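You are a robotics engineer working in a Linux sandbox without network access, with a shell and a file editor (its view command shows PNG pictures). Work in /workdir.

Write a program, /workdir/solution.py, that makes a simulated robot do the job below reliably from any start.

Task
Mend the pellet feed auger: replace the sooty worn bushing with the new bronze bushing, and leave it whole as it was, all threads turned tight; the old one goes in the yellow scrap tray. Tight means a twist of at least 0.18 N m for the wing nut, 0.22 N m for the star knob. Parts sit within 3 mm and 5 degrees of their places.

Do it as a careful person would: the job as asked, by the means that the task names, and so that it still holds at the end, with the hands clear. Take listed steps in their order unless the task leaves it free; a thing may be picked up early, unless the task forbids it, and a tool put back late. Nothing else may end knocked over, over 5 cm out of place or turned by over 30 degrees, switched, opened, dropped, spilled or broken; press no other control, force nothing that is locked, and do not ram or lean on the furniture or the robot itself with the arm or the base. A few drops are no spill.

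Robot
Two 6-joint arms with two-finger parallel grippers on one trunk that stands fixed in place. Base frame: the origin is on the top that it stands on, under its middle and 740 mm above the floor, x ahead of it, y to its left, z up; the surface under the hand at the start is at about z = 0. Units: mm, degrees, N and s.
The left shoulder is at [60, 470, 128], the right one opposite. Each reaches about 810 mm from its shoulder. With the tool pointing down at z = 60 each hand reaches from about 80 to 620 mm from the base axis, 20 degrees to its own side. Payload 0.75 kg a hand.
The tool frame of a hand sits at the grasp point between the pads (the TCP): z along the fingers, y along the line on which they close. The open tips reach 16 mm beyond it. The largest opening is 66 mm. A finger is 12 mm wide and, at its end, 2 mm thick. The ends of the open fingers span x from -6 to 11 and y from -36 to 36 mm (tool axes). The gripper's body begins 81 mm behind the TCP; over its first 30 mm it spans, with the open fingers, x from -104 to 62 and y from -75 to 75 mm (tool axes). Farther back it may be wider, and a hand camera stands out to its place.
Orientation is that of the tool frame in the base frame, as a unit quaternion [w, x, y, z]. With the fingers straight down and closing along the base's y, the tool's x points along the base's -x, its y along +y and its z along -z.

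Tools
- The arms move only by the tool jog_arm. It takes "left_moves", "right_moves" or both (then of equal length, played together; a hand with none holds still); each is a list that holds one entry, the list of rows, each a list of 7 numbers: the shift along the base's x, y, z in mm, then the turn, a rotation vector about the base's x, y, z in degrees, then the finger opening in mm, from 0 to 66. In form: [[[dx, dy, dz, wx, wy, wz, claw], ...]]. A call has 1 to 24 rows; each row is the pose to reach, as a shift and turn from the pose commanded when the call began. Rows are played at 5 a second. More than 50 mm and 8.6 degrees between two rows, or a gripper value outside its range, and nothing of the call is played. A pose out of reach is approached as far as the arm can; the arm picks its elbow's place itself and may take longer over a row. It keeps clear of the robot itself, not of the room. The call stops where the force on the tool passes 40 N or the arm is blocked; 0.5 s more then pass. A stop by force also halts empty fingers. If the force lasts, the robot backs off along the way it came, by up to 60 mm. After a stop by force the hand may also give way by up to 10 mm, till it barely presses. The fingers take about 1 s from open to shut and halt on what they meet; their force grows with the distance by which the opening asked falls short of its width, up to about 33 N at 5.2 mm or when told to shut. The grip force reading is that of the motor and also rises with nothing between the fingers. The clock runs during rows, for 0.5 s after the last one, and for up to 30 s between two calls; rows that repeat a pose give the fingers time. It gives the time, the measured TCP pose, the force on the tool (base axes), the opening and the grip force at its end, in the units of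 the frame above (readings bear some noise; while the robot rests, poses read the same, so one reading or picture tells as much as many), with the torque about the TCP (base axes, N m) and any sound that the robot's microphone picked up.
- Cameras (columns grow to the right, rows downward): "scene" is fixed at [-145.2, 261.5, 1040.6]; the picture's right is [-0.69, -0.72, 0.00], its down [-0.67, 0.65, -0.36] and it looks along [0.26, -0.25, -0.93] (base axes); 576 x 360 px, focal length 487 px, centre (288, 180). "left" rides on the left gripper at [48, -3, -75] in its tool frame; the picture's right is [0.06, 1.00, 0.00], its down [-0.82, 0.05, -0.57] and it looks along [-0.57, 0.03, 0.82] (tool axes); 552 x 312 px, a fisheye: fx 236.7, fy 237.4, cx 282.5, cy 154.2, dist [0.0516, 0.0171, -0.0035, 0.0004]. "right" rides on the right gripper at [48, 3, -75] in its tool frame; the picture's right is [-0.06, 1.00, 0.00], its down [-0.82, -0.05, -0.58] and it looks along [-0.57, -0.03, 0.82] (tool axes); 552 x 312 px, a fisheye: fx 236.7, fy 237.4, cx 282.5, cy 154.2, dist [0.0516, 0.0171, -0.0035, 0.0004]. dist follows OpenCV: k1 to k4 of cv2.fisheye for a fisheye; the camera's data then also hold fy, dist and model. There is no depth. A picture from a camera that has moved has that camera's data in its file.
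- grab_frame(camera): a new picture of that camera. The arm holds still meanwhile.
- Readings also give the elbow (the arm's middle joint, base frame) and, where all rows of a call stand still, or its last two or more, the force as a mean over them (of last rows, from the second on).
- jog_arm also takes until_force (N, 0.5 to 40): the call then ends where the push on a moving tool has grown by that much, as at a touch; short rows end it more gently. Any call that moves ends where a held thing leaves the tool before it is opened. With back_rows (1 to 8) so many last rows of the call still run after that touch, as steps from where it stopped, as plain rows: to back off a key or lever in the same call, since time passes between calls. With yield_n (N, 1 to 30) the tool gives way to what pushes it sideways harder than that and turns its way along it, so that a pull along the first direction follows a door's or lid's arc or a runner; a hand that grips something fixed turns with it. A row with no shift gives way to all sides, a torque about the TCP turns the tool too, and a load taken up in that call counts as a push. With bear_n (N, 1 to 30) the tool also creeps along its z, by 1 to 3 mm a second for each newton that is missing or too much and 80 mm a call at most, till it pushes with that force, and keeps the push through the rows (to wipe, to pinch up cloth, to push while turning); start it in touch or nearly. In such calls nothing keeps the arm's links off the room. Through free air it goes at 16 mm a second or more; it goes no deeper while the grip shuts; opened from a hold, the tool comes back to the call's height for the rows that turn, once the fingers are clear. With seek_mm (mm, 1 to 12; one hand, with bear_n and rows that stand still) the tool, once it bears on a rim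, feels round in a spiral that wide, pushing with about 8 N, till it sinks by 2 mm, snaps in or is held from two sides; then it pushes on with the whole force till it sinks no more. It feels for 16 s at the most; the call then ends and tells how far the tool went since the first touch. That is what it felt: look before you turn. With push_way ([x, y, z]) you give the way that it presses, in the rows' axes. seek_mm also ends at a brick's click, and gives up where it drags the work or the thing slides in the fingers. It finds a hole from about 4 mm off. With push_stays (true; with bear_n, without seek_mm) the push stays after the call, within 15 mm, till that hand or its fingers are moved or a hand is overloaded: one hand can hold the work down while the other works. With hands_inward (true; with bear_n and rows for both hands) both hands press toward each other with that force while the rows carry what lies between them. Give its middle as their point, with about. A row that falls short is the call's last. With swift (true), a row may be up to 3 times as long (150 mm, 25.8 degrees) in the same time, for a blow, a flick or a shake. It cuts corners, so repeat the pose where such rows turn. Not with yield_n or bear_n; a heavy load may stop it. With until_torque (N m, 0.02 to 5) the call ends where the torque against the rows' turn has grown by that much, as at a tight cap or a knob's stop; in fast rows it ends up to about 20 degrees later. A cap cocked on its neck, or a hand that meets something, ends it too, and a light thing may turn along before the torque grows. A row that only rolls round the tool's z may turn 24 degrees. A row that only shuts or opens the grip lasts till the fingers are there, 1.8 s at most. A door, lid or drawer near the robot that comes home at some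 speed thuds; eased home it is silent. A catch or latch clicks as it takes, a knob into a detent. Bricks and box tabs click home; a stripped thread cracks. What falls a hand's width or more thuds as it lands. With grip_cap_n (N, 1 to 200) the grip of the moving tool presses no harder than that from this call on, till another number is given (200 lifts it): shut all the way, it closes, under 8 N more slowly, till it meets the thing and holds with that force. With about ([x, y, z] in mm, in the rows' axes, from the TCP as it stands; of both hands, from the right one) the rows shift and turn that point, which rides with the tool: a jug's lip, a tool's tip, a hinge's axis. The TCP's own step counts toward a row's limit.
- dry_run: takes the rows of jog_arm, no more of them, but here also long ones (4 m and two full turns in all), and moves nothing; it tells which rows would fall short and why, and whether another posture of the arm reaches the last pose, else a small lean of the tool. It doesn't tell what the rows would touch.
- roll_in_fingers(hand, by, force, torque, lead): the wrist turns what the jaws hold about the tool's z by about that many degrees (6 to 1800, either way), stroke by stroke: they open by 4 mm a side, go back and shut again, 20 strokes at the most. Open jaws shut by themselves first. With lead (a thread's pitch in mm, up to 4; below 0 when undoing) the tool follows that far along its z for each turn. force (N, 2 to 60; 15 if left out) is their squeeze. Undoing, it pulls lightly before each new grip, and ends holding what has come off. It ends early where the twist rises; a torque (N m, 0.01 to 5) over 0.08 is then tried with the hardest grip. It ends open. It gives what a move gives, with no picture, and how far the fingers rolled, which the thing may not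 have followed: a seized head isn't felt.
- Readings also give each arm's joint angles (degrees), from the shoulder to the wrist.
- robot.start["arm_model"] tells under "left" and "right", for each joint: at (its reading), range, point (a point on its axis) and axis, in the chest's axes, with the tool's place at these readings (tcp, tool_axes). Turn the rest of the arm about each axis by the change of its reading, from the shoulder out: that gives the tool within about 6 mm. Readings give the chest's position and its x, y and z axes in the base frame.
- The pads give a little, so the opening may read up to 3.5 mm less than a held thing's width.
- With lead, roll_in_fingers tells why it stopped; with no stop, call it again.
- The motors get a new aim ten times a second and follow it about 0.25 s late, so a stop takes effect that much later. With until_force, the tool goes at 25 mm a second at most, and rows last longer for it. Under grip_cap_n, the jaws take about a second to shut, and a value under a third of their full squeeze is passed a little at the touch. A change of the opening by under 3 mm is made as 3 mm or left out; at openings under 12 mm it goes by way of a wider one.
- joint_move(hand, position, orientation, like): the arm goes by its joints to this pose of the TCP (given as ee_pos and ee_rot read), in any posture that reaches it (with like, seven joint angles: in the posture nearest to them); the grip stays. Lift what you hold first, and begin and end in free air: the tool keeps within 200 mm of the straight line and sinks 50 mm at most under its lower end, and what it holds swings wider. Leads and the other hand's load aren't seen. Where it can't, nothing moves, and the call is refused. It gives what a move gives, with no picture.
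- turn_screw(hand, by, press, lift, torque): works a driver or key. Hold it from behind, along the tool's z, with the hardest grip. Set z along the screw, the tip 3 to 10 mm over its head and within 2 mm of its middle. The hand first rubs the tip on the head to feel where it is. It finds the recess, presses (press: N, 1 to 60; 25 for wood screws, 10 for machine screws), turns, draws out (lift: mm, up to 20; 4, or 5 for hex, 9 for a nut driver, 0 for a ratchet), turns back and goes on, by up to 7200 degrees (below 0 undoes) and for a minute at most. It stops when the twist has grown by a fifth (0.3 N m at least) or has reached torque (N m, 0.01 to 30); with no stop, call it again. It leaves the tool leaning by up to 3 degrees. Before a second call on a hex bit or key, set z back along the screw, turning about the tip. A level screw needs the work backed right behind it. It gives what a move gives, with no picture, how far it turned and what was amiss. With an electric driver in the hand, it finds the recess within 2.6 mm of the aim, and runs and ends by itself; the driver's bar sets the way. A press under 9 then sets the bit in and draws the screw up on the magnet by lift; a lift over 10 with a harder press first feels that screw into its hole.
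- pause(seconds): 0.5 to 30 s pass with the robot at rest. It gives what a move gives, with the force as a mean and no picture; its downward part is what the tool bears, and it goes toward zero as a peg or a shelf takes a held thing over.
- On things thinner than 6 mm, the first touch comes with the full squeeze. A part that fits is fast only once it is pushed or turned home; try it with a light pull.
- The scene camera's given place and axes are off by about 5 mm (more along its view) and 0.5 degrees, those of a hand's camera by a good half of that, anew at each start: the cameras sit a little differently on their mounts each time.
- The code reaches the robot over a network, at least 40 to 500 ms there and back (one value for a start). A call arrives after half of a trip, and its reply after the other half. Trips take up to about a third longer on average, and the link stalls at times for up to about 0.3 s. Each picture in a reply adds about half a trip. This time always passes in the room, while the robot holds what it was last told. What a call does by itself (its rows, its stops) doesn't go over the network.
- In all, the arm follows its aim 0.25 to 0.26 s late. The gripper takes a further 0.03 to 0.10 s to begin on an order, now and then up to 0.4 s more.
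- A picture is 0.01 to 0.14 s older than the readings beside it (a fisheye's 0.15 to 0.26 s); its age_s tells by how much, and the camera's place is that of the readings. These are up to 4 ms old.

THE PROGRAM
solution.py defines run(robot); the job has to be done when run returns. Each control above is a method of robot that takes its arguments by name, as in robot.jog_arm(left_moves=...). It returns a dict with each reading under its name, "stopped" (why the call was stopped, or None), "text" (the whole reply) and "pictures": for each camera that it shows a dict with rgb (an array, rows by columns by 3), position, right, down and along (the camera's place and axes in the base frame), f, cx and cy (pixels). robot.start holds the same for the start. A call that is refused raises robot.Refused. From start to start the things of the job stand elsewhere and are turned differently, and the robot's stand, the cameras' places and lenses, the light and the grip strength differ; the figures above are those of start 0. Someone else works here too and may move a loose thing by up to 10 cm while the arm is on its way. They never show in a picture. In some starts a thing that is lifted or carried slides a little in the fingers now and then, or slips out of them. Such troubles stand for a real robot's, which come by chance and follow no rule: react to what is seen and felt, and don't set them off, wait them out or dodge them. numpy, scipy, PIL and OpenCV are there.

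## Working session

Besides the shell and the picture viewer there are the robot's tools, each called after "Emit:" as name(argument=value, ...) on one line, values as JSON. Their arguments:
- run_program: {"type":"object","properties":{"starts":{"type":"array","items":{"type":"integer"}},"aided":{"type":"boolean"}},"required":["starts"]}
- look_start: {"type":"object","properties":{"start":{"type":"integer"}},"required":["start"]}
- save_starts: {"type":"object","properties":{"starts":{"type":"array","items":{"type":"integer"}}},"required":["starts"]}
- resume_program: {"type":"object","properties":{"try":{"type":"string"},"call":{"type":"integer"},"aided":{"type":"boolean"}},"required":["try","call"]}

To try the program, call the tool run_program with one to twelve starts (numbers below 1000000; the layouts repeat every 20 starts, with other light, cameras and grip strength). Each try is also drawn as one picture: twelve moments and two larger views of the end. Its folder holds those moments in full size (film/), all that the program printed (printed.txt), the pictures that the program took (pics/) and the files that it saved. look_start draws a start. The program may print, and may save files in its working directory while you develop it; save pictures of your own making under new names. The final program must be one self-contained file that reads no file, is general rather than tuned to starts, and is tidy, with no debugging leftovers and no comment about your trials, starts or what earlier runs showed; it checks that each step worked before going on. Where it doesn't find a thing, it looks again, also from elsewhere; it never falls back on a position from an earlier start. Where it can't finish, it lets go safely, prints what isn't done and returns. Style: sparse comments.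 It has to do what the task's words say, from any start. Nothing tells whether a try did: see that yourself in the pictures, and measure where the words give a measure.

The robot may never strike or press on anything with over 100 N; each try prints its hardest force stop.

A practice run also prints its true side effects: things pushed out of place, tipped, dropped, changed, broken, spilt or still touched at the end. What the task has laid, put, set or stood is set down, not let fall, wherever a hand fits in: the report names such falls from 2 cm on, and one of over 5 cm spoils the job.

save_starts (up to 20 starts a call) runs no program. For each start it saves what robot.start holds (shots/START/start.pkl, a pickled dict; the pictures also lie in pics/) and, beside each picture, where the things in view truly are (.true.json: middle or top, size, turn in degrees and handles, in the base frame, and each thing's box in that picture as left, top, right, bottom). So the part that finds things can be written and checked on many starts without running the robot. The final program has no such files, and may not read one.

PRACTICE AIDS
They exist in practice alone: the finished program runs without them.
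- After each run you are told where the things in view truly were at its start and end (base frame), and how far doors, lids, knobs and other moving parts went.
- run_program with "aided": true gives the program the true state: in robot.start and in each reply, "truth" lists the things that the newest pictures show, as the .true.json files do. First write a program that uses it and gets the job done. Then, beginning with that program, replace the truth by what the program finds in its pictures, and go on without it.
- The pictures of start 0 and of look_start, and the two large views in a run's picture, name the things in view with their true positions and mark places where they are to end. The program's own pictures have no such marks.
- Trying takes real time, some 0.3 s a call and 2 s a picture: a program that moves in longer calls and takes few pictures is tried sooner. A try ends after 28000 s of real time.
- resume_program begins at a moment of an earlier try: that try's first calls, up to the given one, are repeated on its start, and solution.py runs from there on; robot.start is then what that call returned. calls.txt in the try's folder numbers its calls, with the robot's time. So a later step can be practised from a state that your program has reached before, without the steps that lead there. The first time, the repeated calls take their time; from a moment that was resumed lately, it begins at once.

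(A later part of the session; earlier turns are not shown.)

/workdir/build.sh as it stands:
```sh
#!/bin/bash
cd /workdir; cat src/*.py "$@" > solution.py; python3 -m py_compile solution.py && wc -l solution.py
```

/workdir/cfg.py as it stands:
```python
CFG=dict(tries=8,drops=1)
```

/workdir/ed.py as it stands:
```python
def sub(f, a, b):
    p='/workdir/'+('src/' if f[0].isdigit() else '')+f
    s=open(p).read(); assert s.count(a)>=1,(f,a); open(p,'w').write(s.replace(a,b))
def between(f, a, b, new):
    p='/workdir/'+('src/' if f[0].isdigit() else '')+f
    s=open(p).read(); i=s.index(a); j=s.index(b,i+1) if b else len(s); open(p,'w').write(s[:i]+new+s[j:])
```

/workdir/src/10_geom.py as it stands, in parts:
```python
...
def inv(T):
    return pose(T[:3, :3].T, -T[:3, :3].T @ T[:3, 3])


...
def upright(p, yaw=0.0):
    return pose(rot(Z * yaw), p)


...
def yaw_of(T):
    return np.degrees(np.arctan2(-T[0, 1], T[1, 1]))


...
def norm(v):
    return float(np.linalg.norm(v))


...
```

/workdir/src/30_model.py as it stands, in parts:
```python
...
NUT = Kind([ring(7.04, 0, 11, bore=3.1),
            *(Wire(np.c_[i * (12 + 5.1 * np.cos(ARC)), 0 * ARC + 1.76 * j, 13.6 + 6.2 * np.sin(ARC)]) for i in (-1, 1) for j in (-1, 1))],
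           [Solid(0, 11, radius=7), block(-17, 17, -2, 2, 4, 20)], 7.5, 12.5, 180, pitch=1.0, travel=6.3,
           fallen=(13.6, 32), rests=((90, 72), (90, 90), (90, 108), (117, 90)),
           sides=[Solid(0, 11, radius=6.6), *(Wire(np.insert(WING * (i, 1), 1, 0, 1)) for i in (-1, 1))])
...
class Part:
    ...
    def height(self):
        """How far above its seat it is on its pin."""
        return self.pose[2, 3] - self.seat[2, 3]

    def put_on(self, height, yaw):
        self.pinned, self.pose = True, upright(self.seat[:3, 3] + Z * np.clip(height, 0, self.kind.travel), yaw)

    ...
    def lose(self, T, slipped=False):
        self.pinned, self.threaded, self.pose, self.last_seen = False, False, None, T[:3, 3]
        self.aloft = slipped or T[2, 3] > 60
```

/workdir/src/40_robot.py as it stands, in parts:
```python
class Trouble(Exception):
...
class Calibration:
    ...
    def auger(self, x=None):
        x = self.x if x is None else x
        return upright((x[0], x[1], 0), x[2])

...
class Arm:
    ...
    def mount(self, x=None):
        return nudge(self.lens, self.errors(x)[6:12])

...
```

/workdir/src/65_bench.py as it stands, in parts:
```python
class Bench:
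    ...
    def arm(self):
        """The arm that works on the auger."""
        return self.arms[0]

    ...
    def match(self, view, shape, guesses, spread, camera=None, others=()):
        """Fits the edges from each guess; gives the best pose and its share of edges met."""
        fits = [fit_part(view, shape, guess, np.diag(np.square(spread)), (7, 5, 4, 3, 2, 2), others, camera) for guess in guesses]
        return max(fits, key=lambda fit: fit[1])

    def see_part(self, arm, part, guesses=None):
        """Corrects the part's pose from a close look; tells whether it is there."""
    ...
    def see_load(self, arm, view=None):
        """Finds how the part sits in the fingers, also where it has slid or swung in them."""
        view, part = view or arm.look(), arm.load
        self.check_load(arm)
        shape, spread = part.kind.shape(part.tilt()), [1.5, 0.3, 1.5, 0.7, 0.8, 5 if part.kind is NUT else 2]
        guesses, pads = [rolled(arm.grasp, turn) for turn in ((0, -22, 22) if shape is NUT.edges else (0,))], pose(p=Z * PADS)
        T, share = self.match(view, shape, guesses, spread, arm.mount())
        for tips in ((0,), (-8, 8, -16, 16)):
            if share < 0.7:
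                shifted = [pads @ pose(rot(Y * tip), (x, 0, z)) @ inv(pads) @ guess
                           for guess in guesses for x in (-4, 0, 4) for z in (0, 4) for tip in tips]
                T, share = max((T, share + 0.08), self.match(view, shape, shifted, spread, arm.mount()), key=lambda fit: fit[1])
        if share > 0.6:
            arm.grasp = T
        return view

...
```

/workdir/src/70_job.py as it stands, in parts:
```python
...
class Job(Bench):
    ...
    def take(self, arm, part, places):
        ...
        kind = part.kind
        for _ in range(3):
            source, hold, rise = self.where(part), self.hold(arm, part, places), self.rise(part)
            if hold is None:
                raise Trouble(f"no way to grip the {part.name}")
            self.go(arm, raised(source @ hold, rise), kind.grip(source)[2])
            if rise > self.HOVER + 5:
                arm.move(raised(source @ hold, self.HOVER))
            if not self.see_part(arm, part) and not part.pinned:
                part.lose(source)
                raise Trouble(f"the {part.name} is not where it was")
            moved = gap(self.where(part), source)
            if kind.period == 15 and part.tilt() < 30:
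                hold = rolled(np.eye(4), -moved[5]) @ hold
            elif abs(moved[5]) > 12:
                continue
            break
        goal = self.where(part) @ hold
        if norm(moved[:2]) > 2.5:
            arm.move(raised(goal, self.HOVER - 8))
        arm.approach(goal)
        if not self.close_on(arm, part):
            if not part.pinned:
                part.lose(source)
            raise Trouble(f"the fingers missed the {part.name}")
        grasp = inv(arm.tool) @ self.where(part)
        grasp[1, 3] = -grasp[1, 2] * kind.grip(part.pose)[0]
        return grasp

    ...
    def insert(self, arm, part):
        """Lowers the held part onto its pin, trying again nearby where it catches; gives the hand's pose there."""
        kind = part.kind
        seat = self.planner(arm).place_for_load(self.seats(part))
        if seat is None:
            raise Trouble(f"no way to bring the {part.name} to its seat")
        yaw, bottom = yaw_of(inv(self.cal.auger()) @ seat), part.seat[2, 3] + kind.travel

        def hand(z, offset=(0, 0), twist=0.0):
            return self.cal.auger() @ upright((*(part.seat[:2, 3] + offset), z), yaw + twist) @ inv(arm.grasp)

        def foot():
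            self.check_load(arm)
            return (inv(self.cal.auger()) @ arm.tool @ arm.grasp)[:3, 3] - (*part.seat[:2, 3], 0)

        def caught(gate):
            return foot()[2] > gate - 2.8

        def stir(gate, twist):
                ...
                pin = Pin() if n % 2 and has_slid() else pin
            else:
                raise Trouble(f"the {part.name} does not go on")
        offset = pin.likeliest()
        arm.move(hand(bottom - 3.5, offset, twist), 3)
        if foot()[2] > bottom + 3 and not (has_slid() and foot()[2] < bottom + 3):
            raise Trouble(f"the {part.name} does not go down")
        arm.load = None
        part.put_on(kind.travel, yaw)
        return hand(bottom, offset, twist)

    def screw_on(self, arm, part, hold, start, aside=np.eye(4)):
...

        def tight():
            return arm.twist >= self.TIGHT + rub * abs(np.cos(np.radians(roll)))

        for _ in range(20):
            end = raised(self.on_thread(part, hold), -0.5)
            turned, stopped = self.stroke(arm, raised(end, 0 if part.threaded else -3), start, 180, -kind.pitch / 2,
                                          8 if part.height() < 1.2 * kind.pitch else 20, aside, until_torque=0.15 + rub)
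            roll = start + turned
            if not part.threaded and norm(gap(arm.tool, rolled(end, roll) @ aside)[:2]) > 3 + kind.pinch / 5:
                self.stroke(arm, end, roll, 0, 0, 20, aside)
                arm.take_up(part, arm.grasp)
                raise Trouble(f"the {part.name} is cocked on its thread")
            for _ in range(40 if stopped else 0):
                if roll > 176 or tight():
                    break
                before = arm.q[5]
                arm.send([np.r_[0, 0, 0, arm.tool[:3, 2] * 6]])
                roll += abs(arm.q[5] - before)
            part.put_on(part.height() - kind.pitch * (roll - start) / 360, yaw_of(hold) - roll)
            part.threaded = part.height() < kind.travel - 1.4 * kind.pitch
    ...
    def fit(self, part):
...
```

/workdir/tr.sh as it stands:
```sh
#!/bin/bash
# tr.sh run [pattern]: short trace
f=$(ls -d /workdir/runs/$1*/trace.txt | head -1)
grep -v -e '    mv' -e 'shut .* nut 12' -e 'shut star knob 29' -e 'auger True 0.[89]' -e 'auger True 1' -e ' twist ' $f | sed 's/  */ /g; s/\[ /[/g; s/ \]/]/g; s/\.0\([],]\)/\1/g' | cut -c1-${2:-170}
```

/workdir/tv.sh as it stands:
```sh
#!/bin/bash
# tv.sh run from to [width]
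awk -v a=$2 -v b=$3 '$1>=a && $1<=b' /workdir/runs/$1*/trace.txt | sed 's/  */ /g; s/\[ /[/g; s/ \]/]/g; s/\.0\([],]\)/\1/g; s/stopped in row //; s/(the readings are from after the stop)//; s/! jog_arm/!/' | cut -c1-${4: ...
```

View /tmp/m.png

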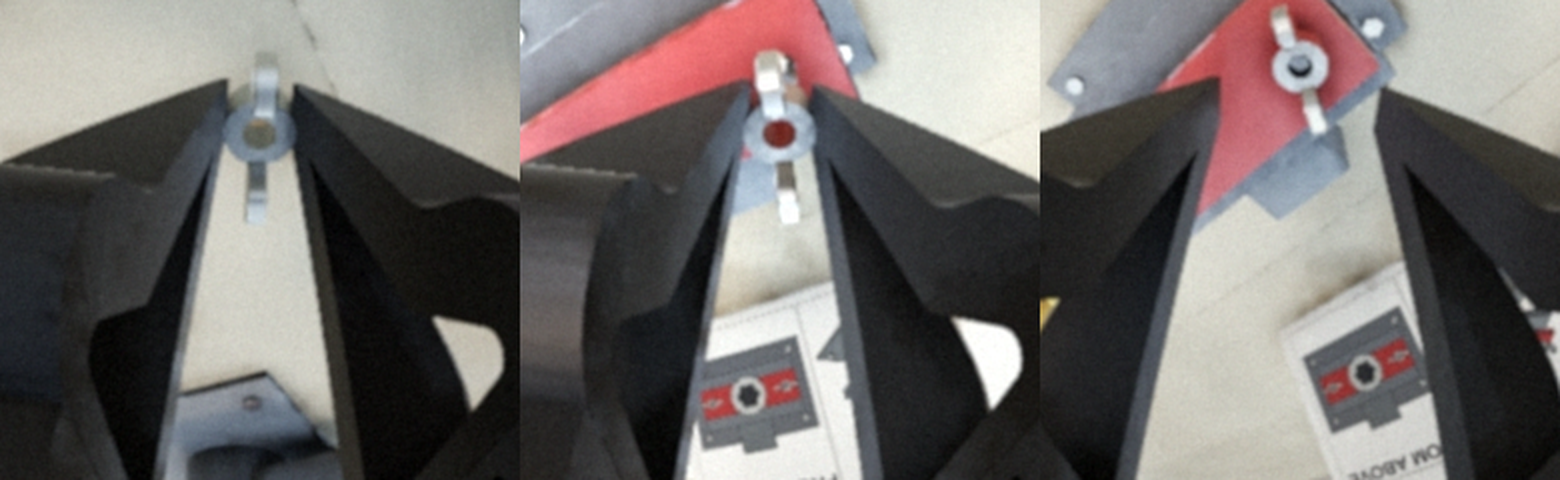

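```bash
cd /workdir && cat > a.py <<'E'
from ed import *
sub('65_bench.py',"for turn in ((0, -22, 22) if shape is NUT.edges else (0,))]","for turn in ((0, -12, 12, -24, 24) if shape is NUT.edges else (0,))]")
sub('65_bench.py',"""                T, share = max((T, share + 0.08), self.match(view, shape, shifted, spread, arm.mount()), key=lambda fit: fit[1])
        if share > 0.6:""","""                other = self.match(view, shape, shifted, spread, arm.mount())
                T, share = other if other[1] > share + 0.08 else (T, share)
        if share > 0.55:""")
sub('70_job.py',"""        yaw, bottom = yaw_of(inv(self.cal.auger()) @ seat), part.seat[2, 3] + kind.travel

        def hand(z, offset=(0, 0), twist=0.0):
            return self.cal.auger() @ upright((*(part.seat[:2, 3] + offset), z), yaw + twist) @ inv(arm.grasp)
""","""        seat, planned, bottom = inv(self.cal.auger()) @ seat, arm.grasp, part.seat[2, 3] + kind.travel

        def yaw():
            """A nut or knob that has turned in the fingers goes on turned, as the wrist needs all of its range."""
            return yaw_of(seat) + (kind.pitch > 0) * (yaw_of(inv(planned)) - yaw_of(inv(arm.grasp)))

        def hand(z, offset=(0, 0), twist=0.0):
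            return self.cal.auger() @ upright((*(part.seat[:2, 3] + offset), z), yaw() + twist) @ inv(arm.grasp)
""")
sub('70_job.py',"        part.put_on(kind.travel, yaw)\n","        part.put_on(kind.travel, yaw())\n")
sub('70_job.py',"""            roll = start + turned
            if not part.threaded and norm(""","""            roll = start + turned
            if arm.opening < 2:
                part.threaded = part.height() < kind.travel - 1.4 * kind.pitch
                raise Trouble(f"the fingers slid off the {part.name}")
            if not part.threaded and norm(""")
E
python3 a.py; grep -n "def fit(self" -A16 src/70_job.py
```

```text
454:    def fit(self, part):
455-        arm, kind = self.arm, part.kind
456-        if part.threaded:
457-            self.screw_on(arm, part, *self.seize(arm, part, self.seats(part), -3))
458-        else:
459-            top = self.insert(self.fetch(part, lambda: self.seats(part), [arm]), part)
460-            if kind.pitch:
461-                aside = pose(p=Z * PADS - carry(arm.grasp, Z * (kind.pinch + lean_of(top) / 15)))
462-                self.screw_on(arm, part, inv(self.on_thread(part, np.eye(4))) @ top @ inv(aside), 0, aside)
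463-        self.let_go(arm)
464-        if not kind.pitch and self.see_part(arm, part) and part.height() > 3:
465-            raise Trouble(f"the {part.name} stands above its seat")
466-        self.back_off()
467-
468-    def back_off(self):
469-        """Lets go of what is fast, and takes each hand straight up out of the work."""
470-        for arm in self.arms:  File "/workdir/a.py", line 11
    ""","""        seat, planned, bottom = inv(self.cal.auger()) @ seat, arm.grasp, part.seat[2, 3] + kind.travel
        ^^^^^^^^^^^^^^^^^^^^^^^^^^^^^^^^^^^^^^^^^^^^^^^^^^^^^^^^^^^^^^^^^^^^^^^^^^^^^^^^^^^^^^^^^^^^^^^^^^^^^^^^^
SyntaxError: invalid syntax. Perhaps you forgot a comma?
```

```bash
cd /workdir && cat > a.py <<'E'
from ed import *
sub('65_bench.py',"for turn in ((0, -22, 22) if shape is NUT.edges else (0,))]","for turn in ((0, -12, 12, -24, 24) if shape is NUT.edges else (0,))]")
sub('65_bench.py','''                T, share = max((T, share + 0.08), self.match(view, shape, shifted, spread, arm.mount()), key=lambda fit: fit[1])
        if share > 0.6:''','''                other = self.match(view, shape, shifted, spread, arm.mount())
                T, share = other if other[1] > share + 0.08 else (T, share)
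        if share > 0.55:''')
sub('70_job.py','''        yaw, bottom = yaw_of(inv(self.cal.auger()) @ seat), part.seat[2, 3] + kind.travel

        def hand(z, offset=(0, 0), twist=0.0):
            return self.cal.auger() @ upright((*(part.seat[:2, 3] + offset), z), yaw + twist) @ inv(arm.grasp)
''','''        seat, planned, bottom = inv(self.cal.auger()) @ seat, arm.grasp, part.seat[2, 3] + kind.travel

        def yaw():
            """A nut or knob that has turned in the fingers goes on turned, as the wrist needs all of its range."""
            return yaw_of(seat) + (kind.pitch > 0) * (yaw_of(inv(planned)) - yaw_of(inv(arm.grasp)))

        def hand(z, offset=(0, 0), twist=0.0):
            return self.cal.auger() @ upright((*(part.seat[:2, 3] + offset), z), yaw() + twist) @ inv(arm.grasp)
''')
sub('70_job.py',"        part.put_on(kind.travel, yaw)\n","        part.put_on(kind.travel, yaw())\n")
sub('70_job.py','''            roll = start + turned
            if not part.threaded and norm(''','''            roll = start + turned
            if arm.opening < 2:
                raise Trouble(f"the fingers slid off the {part.name}")
            if not part.threaded and norm(''')
sub('70_job.py','''            if not self.see_part(arm, part) and not part.pinned:
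                part.lose(source)
''','''            seen = self.see_part(arm, part)
            if not seen and not part.pinned:
                part.lose(source)
''')
sub('70_job.py','''            if not part.pinned:
                part.lose(source)
            raise Trouble(f"the fingers missed''','''            if not (seen and part.pinned):
                part.lose(source)
            raise Trouble(f"the fingers missed''')
E
python3 a.py && echo "CFG=dict(tries=8,drops=2)" > cfg.py && ./build.sh dev.py
```

```text
2222 solution.py
```

Emit:
run_program(starts=[210,211,212,213,214,215,216,217,218,219,240,241])

```text
start 210: the program ran to its end; ended at 1472 s after 720 calls; force stops 0; side effects: none; picture: runs/056_start210/film.png
truly, at the start (base frame, mm): new bronze bushing middle [301.0, 160.0, 12.0], turned 121.0 degrees; retainer plate middle [285.0, 10.0, 111.0], turned -90.0 degrees; drive gear middle [285.0, 10.0, 143.0], turned -90.0 degrees; wing nut middle [285.0, 65.0, 126.0], turned -90.0 degrees; wing nut middle [285.0, -45.0, 126.0], turned -90.0 degrees; star knob middle [285.0, 10.0, 164.0], turned -90.0 degrees; yellow scrap tray inside top [144.0, -152.0, 4.0], turned -176.0 degrees; yellow scrap tray middle [144.0, -152.0, 13.0], turned -176.0 degrees; leaflet middle [570.0, -118.0, 133.0], turned -71.0 degrees
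truly, at the end (base frame, mm): new bronze bushing middle [286.0, 10.0, 94.0], turned 97.0 degrees; retainer plate middle [285.0, 9.0, 111.0], turned -90.0 degrees; drive gear middle [285.0, 10.0, 143.0], turned -30.0 degrees; wing nut middle [285.0, 65.0, 126.0], turned -173.0 degrees; wing nut middle [285.0, -45.0, 126.0], turned 46.0 degrees; star knob middle [285.0, 10.0, 164.0], turned 14.0 degrees; sooty worn bushing middle [143.0, -153.0, 16.0], turned 99.0 degrees; yellow scrap tray inside top [144.0, -152.0, 4.0], turned -176.0 degrees
426 830s MISHAP 9 the first wing nut is not where it was
582 1185s DROP drive gear [ 265. -256.   42.]
582 1185s MISHAP 11 the drive gear slipped out of the fingers
623 1272s FOUND  [ 261. -261.   -2.] T0
719 1471s DONE
real 989 s, cpu 94 s

start 211: the program ran to its end; ended at 1496 s after 876 calls; force stops 0; side effects: none; picture: runs/056_start211/film.png
truly, at the start (base frame, mm): new bronze bushing middle [157.0, -35.0, 12.0], turned -12.0 degrees; retainer plate middle [185.0, 110.0, 111.0], turned -90.0 degrees; drive gear middle [185.0, 110.0, 143.0], turned -90.0 degrees; wing nut middle [185.0, 165.0, 126.0], turned -90.0 degrees; wing nut middle [185.0, 55.0, 126.0], turned -90.0 degrees; star knob middle [185.0, 110.0, 164.0], turned -90.0 degrees; yellow scrap tray inside top [180.0, -180.0, 4.0], turned -90.0 degrees; leaflet middle [448.0, 233.0, 133.0], turned -106.0 degrees; yellow scrap tray middle [180.0, -180.0, 13.0], turned -90.0 degrees
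truly, at the end (base frame, mm): retainer plate middle [184.0, 111.0, 111.0], turned -90.0 degrees; drive gear middle [185.0, 110.0, 143.0], turned -90.0 degrees; wing nut middle [185.0, 165.0, 126.0], turned -106.0 degrees; star knob middle [185.0, 110.0, 164.0], turned 28.0 degrees; sooty worn bushing middle [178.0, -158.0, 16.0], turned 8.0 degrees; yellow scrap tray inside top [180.0, -180.0, 4.0], turned -90.0 degrees; leaflet middle [448.0, 233.0, 133.0], turned -106.0 degrees; enamel mug middle [550.0, 690.0, 40.0], turned 50.0 degrees
357 595s MISHAP 7 the new bushing does not go down
450 718s DROP first wing nut [252. 213. 140.]
450 718s MISHAP 9 the first wing nut slipped out of the fingers
491 789s FOUND  [264. 228.  -0.] T0
567 954s DROP second wing nut [309. 201. 236.]
567 954s MISHAP 10 the second wing nut slipped out of the fingers
608 1024s FOUND  [322. 225.   0.] T0
608 1024s RESCUE second wing nut
683 1175s MISHAP 10 the fingers are held up
875 1496s DONE
real 1212 s, cpu 160 s

start 212: the program ran to its end; ended at 2884 s after 1535 calls; force stops 1, the hardest at 40 N; side effects: none; picture: runs/056_start212/film.png
truly, at the start (base frame, mm): new bronze bushing middle [141.0, 191.0, 12.0], turned 27.0 degrees; retainer plate middle [135.0, 60.0, 111.0], turned -90.0 degrees; drive gear middle [135.0, 60.0, 143.0], turned -90.0 degrees; wing nut middle [135.0, 115.0, 126.0], turned -90.0 degrees; wing nut middle [135.0, 5.0, 126.0], turned -90.0 degrees; star knob middle [135.0, 60.0, 164.0], turned -90.0 degrees; yellow scrap tray inside top [130.0, -230.0, 4.0], turned -90.0 degrees; leaflet middle [361.0, 177.0, 133.0], turned -96.0 degrees; yellow scrap tray middle [130.0, -230.0, 13.0], turned -90.0 degrees
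truly, at the end (base frame, mm): retainer plate middle [135.0, 59.0, 111.0], turned -90.0 degrees; drive gear middle [209.0, 115.0, 11.0], turned -39.0 degrees; wing nut middle [135.0, 115.0, 126.0], turned -57.0 degrees; wing nut middle [135.0, 5.0, 126.0], turned -25.0 degrees; star knob middle [58.0, -108.0, 15.0], turned 45.0 degrees; sooty worn bushing middle [132.0, -215.0, 16.0], turned -100.0 degrees; yellow scrap tray inside top [130.0, -230.0, 4.0], turned -90.0 degrees; leaflet middle [385.0, 177.0, 133.0], turned -96.0 degrees; yellow scrap tray middle [130.0, -230.0, 13.0], turned -90.0 degrees
91 166s DROP star knob [137.  63. 196.]
91 166s MISHAP 1 the star knob slipped out of the fingers
155 273s FOUND  [  62. -117.   14.] T90
170 300s MISHAP 2 the drive gear slipped out of the fingers
237 416s MISHAP 3 the second wing nut does not turn
602 1103s RESCUE drive gear
610 1124s MISHAP 11 the fingers are held up
630 1158s RESCUE drive gear
640 1184s MISHAP 11 the drive gear slipped out of the fingers
776 1434s RESCUE drive gear
781 1447s MISHAP 11 the drive gear slipped out of the fingers
929 1737s RESCUE drive gear
934 1750s MISHAP 11 the drive gear slipped out of the fingers
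1082 2018s RESCUE drive gear
1088 2033s MISHAP 11 the drive gear slipped out of the fingers
1232 2310s RESCUE drive gear
1237 2322s MISHAP 11 the drive gear slipped out of the fingers
1379 2589s RESCUE drive gear
1387 2603s MISHAP 11 the drive gear slipped out of the fingers
1528 2869s RESCUE drive gear
1534 2884s MISHAP 11 the drive gear slipped out of the fingers
1534 2884s FAILED 11 fit the drive gear Trouble('gave up')
real 2263 s, cpu 574 s

start 213: the program ran to its end; ended at 1236 s after 665 calls; force stops 0; side effects: none; picture: runs/056_start213/film.png
truly, at the start (base frame, mm): new bronze bushing middle [364.0, 222.0, 12.0], turned 61.0 degrees; retainer plate middle [285.0, 110.0, 111.0], turned -90.0 degrees; drive gear middle [285.0, 110.0, 143.0], turned -90.0 degrees; wing nut middle [285.0, 165.0, 126.0], turned -90.0 degrees; wing nut middle [285.0, 55.0, 126.0], turned -90.0 degrees; star knob middle [285.0, 110.0, 164.0], turned -90.0 degrees; yellow scrap tray inside top [280.0, -180.0, 4.0], turned -90.0 degrees; leaflet middle [562.0, 78.0, 133.0], turned -96.0 degrees; yellow scrap tray middle [280.0, -180.0, 13.0], turned -90.0 degrees
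truly, at the end (base frame, mm): retainer plate middle [286.0, 109.0, 111.0], turned 90.0 degrees; drive gear middle [285.0, 110.0, 143.0], turned -90.0 degrees; wing nut middle [285.0, 165.0, 126.0], turned -56.0 degrees; wing nut middle [285.0, 55.0, 126.0], turned -85.0 degrees; star knob middle [285.0, 110.0, 164.0], turned 59.0 degrees; sooty worn bushing middle [279.0, -143.0, 16.0], turned -20.0 degrees; yellow scrap tray inside top [280.0, -180.0, 4.0], turned -90.0 degrees
300 561s MISHAP 6 the tray is not where it was
348 628s MISHAP 8 the retainer plate is not where it was
552 1019s DROP star knob [320. 299. 118.]
552 1019s MISHAP 12 the star knob slipped out of the fingers
592 1095s FOUND  [323. 299.  -0.] T0
664 1235s DONE
real 922 s, cpu 91 s

start 214: the program ran to its end; ended at 1391 s after 721 calls; force stops 0; side effects: none; picture: runs/056_start214/film.png
truly, at the start (base frame, mm): new bronze bushing middle [129.0, 98.0, 12.0], turned -89.0 degrees; retainer plate middle [235.0, 60.0, 111.0], turned -90.0 degrees; drive gear middle [235.0, 60.0, 143.0], turned -90.0 degrees; wing nut middle [235.0, 115.0, 126.0], turned -90.0 degrees; wing nut middle [235.0, 5.0, 126.0], turned -90.0 degrees; star knob middle [235.0, 60.0, 164.0], turned -90.0 degrees; yellow scrap tray inside top [166.0, -105.0, 4.0], turned -121.0 degrees; leaflet middle [434.0, 33.0, 133.0], turned -106.0 degrees; yellow scrap tray middle [166.0, -105.0, 13.0], turned -121.0 degrees
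truly, at the end (base frame, mm): retainer plate middle [235.0, 60.0, 111.0], turned 89.0 degrees; drive gear middle [235.0, 59.0, 143.0], turned -90.0 degrees; wing nut middle [235.0, 115.0, 126.0], turned -61.0 degrees; wing nut middle [235.0, 5.0, 126.0], turned -99.0 degrees; star knob middle [235.0, 60.0, 164.0], turned 28.0 degrees; sooty worn bushing middle [175.0, -94.0, 16.0], turned -151.0 degrees; yellow scrap tray inside top [166.0, -105.0, 4.0], turned -121.0 degrees; enamel mug middle [600.0, 640.0, 40.0], turned 50.0 degrees
119 219s MISHAP 2 the drive gear slipped out of the fingers
290 554s MISHAP 5 the retainer plate slipped out of the fingers
402 762s DROP retainer plate [319. 441.  33.]
402 762s MISHAP 8 the retainer plate slipped out of the fingers
449 862s FOUND  [317. 438.  -0.] T0
720 1391s DONE
real 1095 s, cpu 136 s

start 215: the program ran to its end; ended at 1564 s after 726 calls; force stops 0; side effects: none; picture: runs/056_start215/film.png
truly, at the start (base frame, mm): new bronze bushing middle [233.0, -50.0, 12.0], turned -30.0 degrees; retainer plate middle [185.0, 110.0, 111.0], turned -90.0 degrees; drive gear middle [185.0, 110.0, 143.0], turned -90.0 degrees; wing nut middle [185.0, 165.0, 126.0], turned -90.0 degrees; wing nut middle [185.0, 55.0, 126.0], turned -90.0 degrees; star knob middle [185.0, 110.0, 164.0], turned -90.0 degrees; yellow scrap tray inside top [180.0, -180.0, 4.0], turned -90.0 degrees; leaflet middle [471.0, -8.0, 133.0], turned -101.0 degrees; yellow scrap tray middle [180.0, -180.0, 13.0], turned -90.0 degrees
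truly, at the end (base frame, mm): retainer plate middle [185.0, 110.0, 111.0], turned -90.0 degrees; drive gear middle [185.0, 109.0, 143.0], turned -90.0 degrees; wing nut middle [185.0, 165.0, 126.0], turned -91.0 degrees; wing nut middle [185.0, 55.0, 126.0], turned -40.0 degrees; star knob middle [185.0, 110.0, 164.0], turned 32.0 degrees; sooty worn bushing middle [181.0, -145.0, 16.0], turned 75.0 degrees; yellow scrap tray inside top [180.0, -180.0, 4.0], turned -90.0 degrees; enamel mug middle [550.0, 690.0, 40.0], turned 50.0 degrees
325 688s MISHAP 7 the fingers are held up
366 756s DROP retainer plate [402. 360.  38.]
366 756s MISHAP 8 the retainer plate slipped out of the fingers
408 857s FOUND  [397. 364.  -1.] T0
421 883s DROP retainer plate [391. 363. 174.]
421 883s MISHAP 8 the retainer plate slipped out of the fingers
463 984s FOUND  [396. 362.  -0.] T0
725 1564s DONE
real 1144 s, cpu 129 s

start 216: the program ran to its end; ended at 3327 s after 1715 calls; force stops 0; side effects: none; picture: runs/056_start216/film.png
truly, at the start (base frame, mm): new bronze bushing middle [108.0, -15.0, 12.0], turned 96.0 degrees; retainer plate middle [285.0, 110.0, 111.0], turned -90.0 degrees; drive gear middle [285.0, 110.0, 143.0], turned -90.0 degrees; wing nut middle [285.0, 165.0, 126.0], turned -90.0 degrees; wing nut middle [285.0, 55.0, 126.0], turned -90.0 degrees; star knob middle [285.0, 110.0, 164.0], turned -90.0 degrees; yellow scrap tray inside top [280.0, -180.0, 4.0], turned -90.0 degrees; yellow scrap tray middle [280.0, -180.0, 13.0], turned -90.0 degrees; leaflet middle [474.0, 128.0, 133.0], turned -82.0 degrees
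truly, at the end (base frame, mm): retainer plate middle [285.0, 109.0, 111.0], turned 90.0 degrees; drive gear middle [348.0, 165.0, 12.0], turned -6.0 degrees; wing nut middle [285.0, 165.0, 126.0], turned 110.0 degrees; star knob middle [269.0, 297.0, 15.0], turned 120.0 degrees; sooty worn bushing middle [280.0, -146.0, 16.0], turned 114.0 degrees; yellow scrap tray inside top [280.0, -180.0, 4.0], turned -90.0 degrees; leaflet middle [476.0, 128.0, 133.0], turned -82.0 degrees; yellow scrap tray middle [280.0, -180.0, 13.0], turned -90.0 degrees
282 534s DROP retainer plate [502. 454. 313.]
282 534s MISHAP 5 the retainer plate slipped out of the fingers
327 632s FOUND  [502. 454.   0.] T0
588 1108s DROP drive gear [300. 133. 220.]
588 1108s MISHAP 11 the drive gear slipped out of the fingers
758 1419s FOUND  [327. 110. 145.] T96
758 1419s RESCUE drive gear
764 1437s MISHAP 11 the drive gear slipped out of the fingers
916 1720s RESCUE drive gear
923 1740s MISHAP 11 the drive gear slipped out of the fingers
1073 2037s RESCUE drive gear
1079 2054s MISHAP 11 the drive gear slipped out of the fingers
1234 2362s RESCUE drive gear
1240 2380s MISHAP 11 the drive gear slipped out of the fingers
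1390 2678s RESCUE drive gear
1396 2696s MISHAP 11 the drive gear slipped out of the fingers
1549 3001s RESCUE drive gear
1558 3021s MISHAP 11 the drive gear slipped out of the fingers
1708 3306s RESCUE drive gear
1714 3327s MISHAP 11 the drive gear slipped out of the fingers
1714 3327s FAILED 11 fit the drive gear Trouble('gave up')
real 2385 s, cpu 585 s

start 217: the program ran to its end; ended at 3114 s after 1687 calls; force stops 0; side effects: none; picture: runs/056_start217/film.png
truly, at the start (base frame, mm): new bronze bushing middle [281.0, -33.0, 12.0], turned -115.0 degrees; retainer plate middle [185.0, 110.0, 111.0], turned -90.0 degrees; drive gear middle [185.0, 110.0, 143.0], turned -90.0 degrees; wing nut middle [185.0, 165.0, 126.0], turned -90.0 degrees; wing nut middle [185.0, 55.0, 126.0], turned -90.0 degrees; star knob middle [185.0, 110.0, 164.0], turned -90.0 degrees; yellow scrap tray inside top [180.0, -180.0, 4.0], turned -90.0 degrees; leaflet middle [429.0, 119.0, 133.0], turned -90.0 degrees; yellow scrap tray middle [180.0, -180.0, 13.0], turned -90.0 degrees
truly, at the end (base frame, mm): retainer plate middle [184.0, 110.0, 111.0], turned -90.0 degrees; drive gear middle [186.0, 110.0, 143.0], turned 60.0 degrees; wing nut middle [185.0, 165.0, 126.0], turned 97.0 degrees; wing nut middle [185.0, 55.0, 126.0], turned 99.0 degrees; star knob middle [185.0, 110.0, 164.0], turned -65.0 degrees; sooty worn bushing middle [180.0, -168.0, 16.0], turned 76.0 degrees; yellow scrap tray inside top [180.0, -180.0, 4.0], turned -90.0 degrees; enamel mug middle [550.0, 690.0, 40.0], turned 50.0 degrees
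213 396s DROP second wing nut [210.  88. 198.]
213 396s MISHAP 3 the second wing nut slipped out of the fingers
380 715s FOUND  [206. 136. 116.] T4
385 728s MISHAP 3 the second wing nut is not where it was
735 1391s RESCUE second wing nut
742 1420s MISHAP 10 the fingers are held up
868 1636s MISHAP 10 the second wing nut is not to be found
999 1854s MISHAP 10 the second wing nut is not to be found
1124 2073s MISHAP 10 the second wing nut is not to be found
1240 2269s MISHAP 10 the second wing nut is not to be found
1369 2500s RESCUE second wing nut
1491 2786s DROP drive gear [325. 460.  34.]
1491 2786s MISHAP 11 the drive gear slipped out of the fingers
1541 2873s FOUND  [318. 461.  -1.] T0
1571 2916s MISHAP 12 the star knob is not where it was
1686 3113s DONE
real 2450 s, cpu 582 s

start 218: the program ran to its end; ended at 2187 s after 1150 calls; force stops 0; side effects: none; picture: runs/056_start218/film.png
truly, at the start (base frame, mm): new bronze bushing middle [186.0, 8.0, 12.0], turned 169.0 degrees; retainer plate middle [285.0, 110.0, 111.0], turned -90.0 degrees; drive gear middle [285.0, 110.0, 143.0], turned -90.0 degrees; wing nut middle [285.0, 165.0, 126.0], turned -90.0 degrees; wing nut middle [285.0, 55.0, 126.0], turned -90.0 degrees; star knob middle [285.0, 110.0, 164.0], turned -90.0 degrees; yellow scrap tray inside top [280.0, -180.0, 4.0], turned -90.0 degrees; yellow scrap tray middle [280.0, -180.0, 13.0], turned -90.0 degrees; leaflet middle [510.0, 46.0, 133.0], turned -106.0 degrees
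truly, at the end (base frame, mm): new bronze bushing middle [285.0, 109.0, 94.0], turned -82.0 degrees; retainer plate middle [529.0, 470.0, 5.0], turned -36.0 degrees; wing nut middle [396.0, 338.0, 10.0], turned 30.0 degrees; wing nut middle [235.0, 279.0, 10.0], turned 1.0 degrees; star knob middle [315.0, 299.0, 15.0], turned 90.0 degrees; sooty worn bushing middle [279.0, -145.0, 16.0], turned 114.0 degrees; yellow scrap tray inside top [280.0, -180.0, 4.0], turned -90.0 degrees; leaflet middle [510.0, 46.0, 133.0], turned -106.0 degrees; yellow scrap tray middle [280.0, -180.0, 13.0], turned -90.0 degrees
343 666s MISHAP 7 the new bushing slipped out of the fingers
428 814s MISHAP 8 the retainer plate is not where it was
550 1036s MISHAP 8 the retainer plate is not to be found
655 1233s MISHAP 8 the retainer plate is not to be found
756 1432s MISHAP 8 the retainer plate is not to be found
858 1624s MISHAP 8 the retainer plate is not to be found
945 1794s MISHAP 8 the arm finds no way to a pose
1045 1987s MISHAP 8 the retainer plate is not to be found
1149 2185s MISHAP 8 the retainer plate is not to be found
1149 2185s FAILED 8 fit the retainer plate Trouble('gave up')
real 1655 s, cpu 286 s

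start 219: the program ran to its end; ended at 1344 s after 706 calls; force stops 0; side effects: none; picture: runs/056_start219/film.png
truly, at the start (base frame, mm): new bronze bushing middle [297.0, 37.0, 12.0], turned -171.0 degrees; retainer plate middle [185.0, 110.0, 111.0], turned -90.0 degrees; drive gear middle [185.0, 110.0, 143.0], turned -90.0 degrees; wing nut middle [185.0, 165.0, 126.0], turned -90.0 degrees; wing nut middle [185.0, 55.0, 126.0], turned -90.0 degrees; star knob middle [185.0, 110.0, 164.0], turned -90.0 degrees; yellow scrap tray inside top [180.0, -180.0, 4.0], turned -90.0 degrees; leaflet middle [469.0, 21.0, 133.0], turned -101.0 degrees; yellow scrap tray middle [180.0, -180.0, 13.0], turned -90.0 degrees
truly, at the end (base frame, mm): retainer plate middle [186.0, 110.0, 111.0], turned -90.0 degrees; drive gear middle [185.0, 110.0, 143.0], turned -90.0 degrees; wing nut middle [185.0, 165.0, 126.0], turned -74.0 degrees; wing nut middle [185.0, 55.0, 126.0], turned -98.0 degrees; star knob middle [185.0, 110.0, 164.0], turned 45.0 degrees; sooty worn bushing middle [182.0, -155.0, 16.0], turned -52.0 degrees; yellow scrap tray inside top [180.0, -180.0, 4.0], turned -90.0 degrees
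317 604s DROP new bushing [293.  26.  45.]
317 604s MISHAP 7 the new bushing slipped out of the fingers
361 679s FOUND  [292.  30.   1.] T0
504 936s DROP second wing nut [300. 241.  81.]
504 936s MISHAP 10 the second wing nut slipped out of the fingers
548 1023s FOUND  [301. 238.   0.] T0
705 1344s DONE
real 1039 s, cpu 112 s

start 240: the program ran to its end; ended at 3881 s after 1934 calls; force stops 0; side effects: none; picture: runs/056_start240/film.png
truly, at the start (base frame, mm): new bronze bushing middle [176.0, 203.0, 12.0], turned 128.0 degrees; retainer plate middle [135.0, 60.0, 111.0], turned -90.0 degrees; drive gear middle [135.0, 60.0, 143.0], turned -90.0 degrees; wing nut middle [135.0, 115.0, 126.0], turned -90.0 degrees; wing nut middle [135.0, 5.0, 126.0], turned -90.0 degrees; star knob middle [135.0, 60.0, 164.0], turned -90.0 degrees; yellow scrap tray inside top [130.0, -230.0, 4.0], turned -90.0 degrees; leaflet middle [380.0, 165.0, 133.0], turned -102.0 degrees; yellow scrap tray middle [130.0, -230.0, 13.0], turned -90.0 degrees
truly, at the end (base frame, mm): retainer plate middle [135.0, 61.0, 111.0], turned -90.0 degrees; drive gear middle [75.0, 242.0, 7.0], turned -151.0 degrees; wing nut middle [240.0, -139.0, 10.0], turned 60.0 degrees; wing nut middle [155.0, 281.0, 10.0], turned -60.0 degrees; star knob middle [238.0, 281.0, 15.0], turned -61.0 degrees; sooty worn bushing middle [129.0, -218.0, 16.0], turned -122.0 degrees; yellow scrap tray inside top [130.0, -230.0, 4.0], turned -90.0 degrees; yellow scrap tray middle [130.0, -230.0, 13.0], turned -90.0 degrees; leaflet middle [380.0, 165.0, 133.0], turned -102.0 degrees
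124 208s DROP drive gear [142.  58. 180.]
124 208s MISHAP 2 the drive gear slipped out of the fingers
128 213s FOUND pin [141.  60. 135.] T0
273 486s DROP first wing nut [312. 313. 241.]
273 486s MISHAP 4 the first wing nut slipped out of the fingers
325 574s FOUND  [217. 349.  11.] T117
439 745s RESCUE first wing nut
591 1037s MISHAP 9 the first wing nut is not to be found
606 1065s RESCUE first wing nut
746 1350s MISHAP 9 the first wing nut is not to be found
872 1563s MISHAP 9 the first wing nut is not to be found
989 1789s RESCUE first wing nut
1044 1961s MISHAP 9 the first wing nut slipped out of the fingers
1099 2055s RESCUE first wing nut
1123 2132s RESCUE first wing nut
1152 2212s RESCUE first wing nut
1227 2397s RESCUE first wing nut
1236 2423s MISHAP 9 the first wing nut slipped out of the fingers
1292 2517s RESCUE first wing nut
1318 2573s RESCUE first wing nut
1343 2630s RESCUE first wing nut
1372 2689s RESCUE first wing nut
1399 2745s RESCUE first wing nut
1425 2802s RESCUE first wing nut
1453 2860s RESCUE first wing nut
1464 2888s MISHAP 9 the first wing nut slipped out of the fingers
1518 2981s RESCUE first wing nut
1543 3034s RESCUE first wing nut
1573 3095s RESCUE first wing nut
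1599 3152s RESCUE first wing nut
1625 3210s RESCUE first wing nut
1654 3269s RESCUE first wing nut
1684 3330s RESCUE first wing nut
1711 3390s RESCUE first wing nut
1723 3422s MISHAP 9 the first wing nut cannot be set upright
1738 3448s RESCUE first wing nut
1763 3504s RESCUE first wing nut
1789 3559s RESCUE first wing nut
1815 3616s RESCUE first wing nut
1840 3670s RESCUE first wing nut
1866 3728s RESCUE first wing nut
1893 3789s RESCUE first wing nut
1920 3848s RESCUE first wing nut
1933 3881s MISHAP 9 the first wing nut cannot be set upright
1933 3881s FAILED 9 fit the first wing nut Trouble('gave up')
real 3683 s, cpu 1506 s

start 241: the program ran to its end; ended at 1729 s after 993 calls; force stops 0; side effects: none; picture: runs/056_start241/film.png
truly, at the start (base frame, mm): new bronze bushing middle [286.0, -25.0, 12.0], turned 1.0 degrees; retainer plate middle [115.0, -110.0, 111.0], turned 90.0 degrees; drive gear middle [115.0, -110.0, 143.0], turned 90.0 degrees; wing nut middle [115.0, -165.0, 126.0], turned 90.0 degrees; wing nut middle [115.0, -55.0, 126.0], turned 90.0 degrees; star knob middle [115.0, -110.0, 164.0], turned 90.0 degrees; sooty worn bushing middle [115.0, -110.0, 94.0], turned 90.0 degrees; yellow scrap tray inside top [120.0, 180.0, 4.0], turned 90.0 degrees
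truly, at the end (base frame, mm): retainer plate middle [115.0, -109.0, 111.0], turned 91.0 degrees; drive gear middle [282.0, -326.0, 7.0], turned 179.0 degrees; wing nut middle [265.0, -205.0, 10.0], turned 30.0 degrees; wing nut middle [53.0, -22.0, 7.0], turned -118.0 degrees; star knob middle [204.0, -265.0, 15.0], turned 178.0 degrees; sooty worn bushing middle [119.0, 228.0, 16.0], turned -5.0 degrees; yellow scrap tray inside top [119.0, 185.0, 4.0], turned 90.0 degrees; leaflet middle [-210.0, -82.0, 133.0], turned 82.0 degrees
285 524s DROP worn bushing [109. 179.  44.]
285 524s MISHAP 6 the worn bushing slipped out of the fingers
341 621s FOUND  [118. 231.  27.] T180
469 800s MISHAP 9 the fingers lost the first wing nut
482 817s MISHAP 9 the fingers missed the first wing nut
619 1065s RESCUE first wing nut
625 1081s MISHAP 9 the first wing nut slipped out of the fingers
705 1216s RESCUE first wing nut
705 1216s MISHAP 9 no hand can get at the first wing nut
794 1376s MISHAP 9 the first wing nut is not to be found
889 1535s MISHAP 9 the first wing nut is not to be found
906 1566s RESCUE first wing nut
906 1566s MISHAP 9 no hand can get at the first wing nut
992 1727s MISHAP 9 the first wing nut is not to be found
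992 1727s FAILED 9 fit the first wing nut Trouble('gave up')
real 1495 s, cpu 265 s
```

```bash
cd /workdir; ./tr.sh 056_start218 170 | grep -v '^.*pic.*auger' | sed -n '/STEP 5/,/STEP 6/p' | tail -12; ./tv.sh 056_start218 420 550 170 | grep -v ' mv ' | head -50
```

```text
279 558s STEP 5 take off the retainer plate
285 569s pic 28 part plate [288.7 111.8 106.2] y90 t0 T0 moved [-0. 0. 0.2 0. 0.1 -0.] n 1 share 0.99 []
291 577s shut retainer plate 39.80
294 581s pic 29 held plate [-0.8 -0. 18.6] y180 t0 T180 moved [-0.4 0. 0.3 0. 0. 0.] n 1 share 0.97 []
299 591s pic 30 held plate [-0.6 0. 18.5] y180 t0 T180 moved [0.2 0. -0.2 0. 0.1 -0.] n 1 share 0.98 []
305 599s pic 31 part plate [440.9 440.4 1.] y150 t0 T0 moved [0.1 -0. 1. -0. -0. -0.1] n 2 share 1.00 []
305 599s STEP 6 put the worn bushing in the tray
423 805s pic 55 auger True 0.99 155 corr [-0.2 0.1 -0.2 0. 0. -0.] at [288.7 110.6 149.1] y-60 t0
423 805s pic 55 part bushing [288.6 111.6 82.2] y135 t0 T0 moved [0.2 -0.6 0.2 0. 0. 0.] n 1 share 1.00 []
423 805s STEP 8 fit the retainer plate
428 814s pic 56 part plate [440.8 440.2 1.] y150 t0 T0 moved [-13.1 -13.2 0.1 0. 0. -0.1] n 2 share 0.01 []
428 814s MISHAP 8 the retainer plate is not where it was
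431 819s blobs retainer plate [57] [492. 504.] [516. 548.] [460. 544.]
434 824s pic 58 part plate [531.8 473. 2.] y152 t0 T0 moved [0.8 0.2 2. 0. -0. -16.5] n 4 share 0.31 []
439 834s pic 59 part plate [477.5 509.7 0.8] y150 t0 T0 moved [-9.9 -12.3 0.8 -0. 0. 29.9] n 4 share 0.25 []
444 841s pic 60 part plate [489.8 502.6 0.9] y144 t0 T0 moved [19.4 -38.8 0.9 0. -0. -86.6] n 4 share 0.44 []
444 841s blobs retainer plate [57] [492. 504.] [516. 548.] [460. 544.] [484. 248.] [468. 184.]
447 848s blobs retainer plate [61] [488. 504.] [476. 456.] [448. 536.] [512. 548.]
450 854s pic 62 part plate [524.7 482.9 1.5] y139 t0 T0 moved [52.3 -15.9 1.5 -0. -0. -29.1] n 4 share 0.20 []
453 858s pic 63 part plate [447. 483.1 2.5] y90 t0 T0 moved [-64.1 28.4 2.5 0. 0. -27.5] n 4 share 0.27 []
456 862s pic 64 part plate [485.6 508. 1.6] y140 t0 T0 moved [14.2 8.4 1.6 -0. -0. -27.5] n 4 share 0.15 []
456 862s blobs retainer plate [61] [488. 504.] [476. 456.] [448. 536.] [512. 548.]
461 873s pic 66 auger True 1.00 78 corr [-0.1 -0.3 0. -0. 0. -0.] at [174.8 66.1 302.3] y-74 t25
464 878s pic 67 auger True 0.97 427 corr [0.1 0. 0.1 -0. -0. 0.] at [167.8 112.5 330.] y-74 t5
467 882s pic 68 auger True 0.90 441 corr [0.1 0.1 0.1 0. -0. 0.] at [254.6 176.5 306.2] y-57 t10
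470 887s pic 69 auger True 0.99 377 corr [-0. 0.3 -0.2 0.2 -0. 0.] at [292.7 374.9 305.] y-145 t10
473 892s pic 70 auger True 0.97 538 corr [0.2 0.1 0.1 0. 0. 0.] at [326.4 384.7 333.3] y-100 t20
473 892s blobs retainer plate [65, 66, 67, 68, 69, 70] [468. 512.] [512. 536.] [124. 408.] [44. -364.]
476 898s pic 71 part plate [507. 491. 1.2] y144 t0 T0 moved [18.2 -31.4 1.2 0. -0. -164.5] n 4 share 0.50 []
481 905s pic 72 part plate [490.1 502.5 0.8] y144 t0 T0 moved [1.5 -17.9 0.8 -0. -0. 15.4] n 4 share 0.45 []
484 914s ! ["left hand out of reach, approached as far as the arm can: row 5 (row 5: the arm would meet the robot's body; short by 11.0 mm and 0.0 degrees)"]
486 916s pic 73 part plate [144.7 436.4 -2.3] y90 t0 T0 moved [58.4 46.6 -2.3 -0. -0. -92.6] n 4 share 0.33 []
486 916s blobs retainer plate [65, 66, 67, 68, 69, 70] [468. 512.] [512. 536.] [472. 212.] [492. 260.] [452. 148.]
492 928s pic 74 part plate [486.5 196.8 -0.9] y74 t0 T0 moved [11.9 -10. -0.9 0. 0. -13.1] n 4 share 0.48 []
497 937s pic 75 part plate [489.7 226.3 -0.6] y80 t0 T0 moved [-3.6 2.7 -0.6 0. 0. -60.7] n 4 share 0.23 []
502 951s pic 76 auger True 0.89 345 corr [3.9 -0.5 -2.5 -1.5 -2.1 -0.3] at [253.9 24.3 252.2] y63 t25
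505 955s pic 77 auger True 0.85 288 corr [0.5 0.3 -0.2 0.1 -0.1 0.1] at [267.9 44.4 225.6] y69 t25
508 960s pic 78 auger True 0.96 271 corr [-0.7 -0.1 0.1 -0.1 0.1 -0.1] at [308.7 41.4 226.4] y104 t25
513 969s pic 79 auger True 0.90 365 corr [1.1 0.4 0.4 0. -0. 0.1] at [296.7 51.2 223.5] y-76 t35
516 975s pic 80 auger True 0.92 535 corr [-0.4 -1. -0.5 -0.1 0. -0.1] at [175.3 -66. 302.4] y74 t25
519 980s pic 81 auger True 0.92 542 corr [-0.4 -0.2 0. -0. -0.1 -0.1] at [168.6 -113.8 331.9] y73 t5
522 984s pic 82 auger True 0.86 338 corr [0.2 0.2 0.4 0. -0. -0.] at [258. -175.2 304.8] y57 t10
525 988s pic 83 auger True 0.84 316 corr [-0. -0.2 -0.1 -0. -0. -0.1] at [173. -267.2 333.3] y110 t20
528 992s pic 84 auger True 0.90 224 corr [0.3 0.1 0.3 0.1 -0. -0.1] at [327.4 -385.7 332.] y100 t20
528 992s blobs retainer plate [80, 81, 82, 83, 84] [496. 512.] [472. 468.] [320. 340.] [148. 448.]
532 1001s pic 85 part plate [447.2 463.1 1.5] y90 t0 T0 moved [-63.8 -25.7 1.5 0. 0. -45.1] n 4 share 0.26 []
537 1011s pic 86 part plate [348.5 376.2 0.3] y135 t0 T0 moved [6.4 28.4 0.3 0. -0. -44.9] n 4 share 0.15 []
540 1016s pic 87 part plate [149.5 450.8 -0.7] y97 t0 T0 moved [18.4 31.4 -0.7 -0. -0. -136.8] n 4 share 0.20 []
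540 1016s blobs retainer plate [80, 81, 82, 83, 84] [496. 512.] [472. 468.] [320. 340.] [516. 272.] [476. 212.]
545 1026s pic 88 part plate [547.4 233.3 -0.9] y162 t0 T0 moved [57.4 -4.9 -0.9 -0. -0. 74.8] n 4 share 0.26 []
550 1036s pic 89 part plate [470.5 170.7 0.1] y60 t0 T0 moved [-16.6 -16.6 0.1 -0. 0. -164.6] n 4 share 0.29 []
550 1036s MISHAP 8 the retainer plate is not to be found
```

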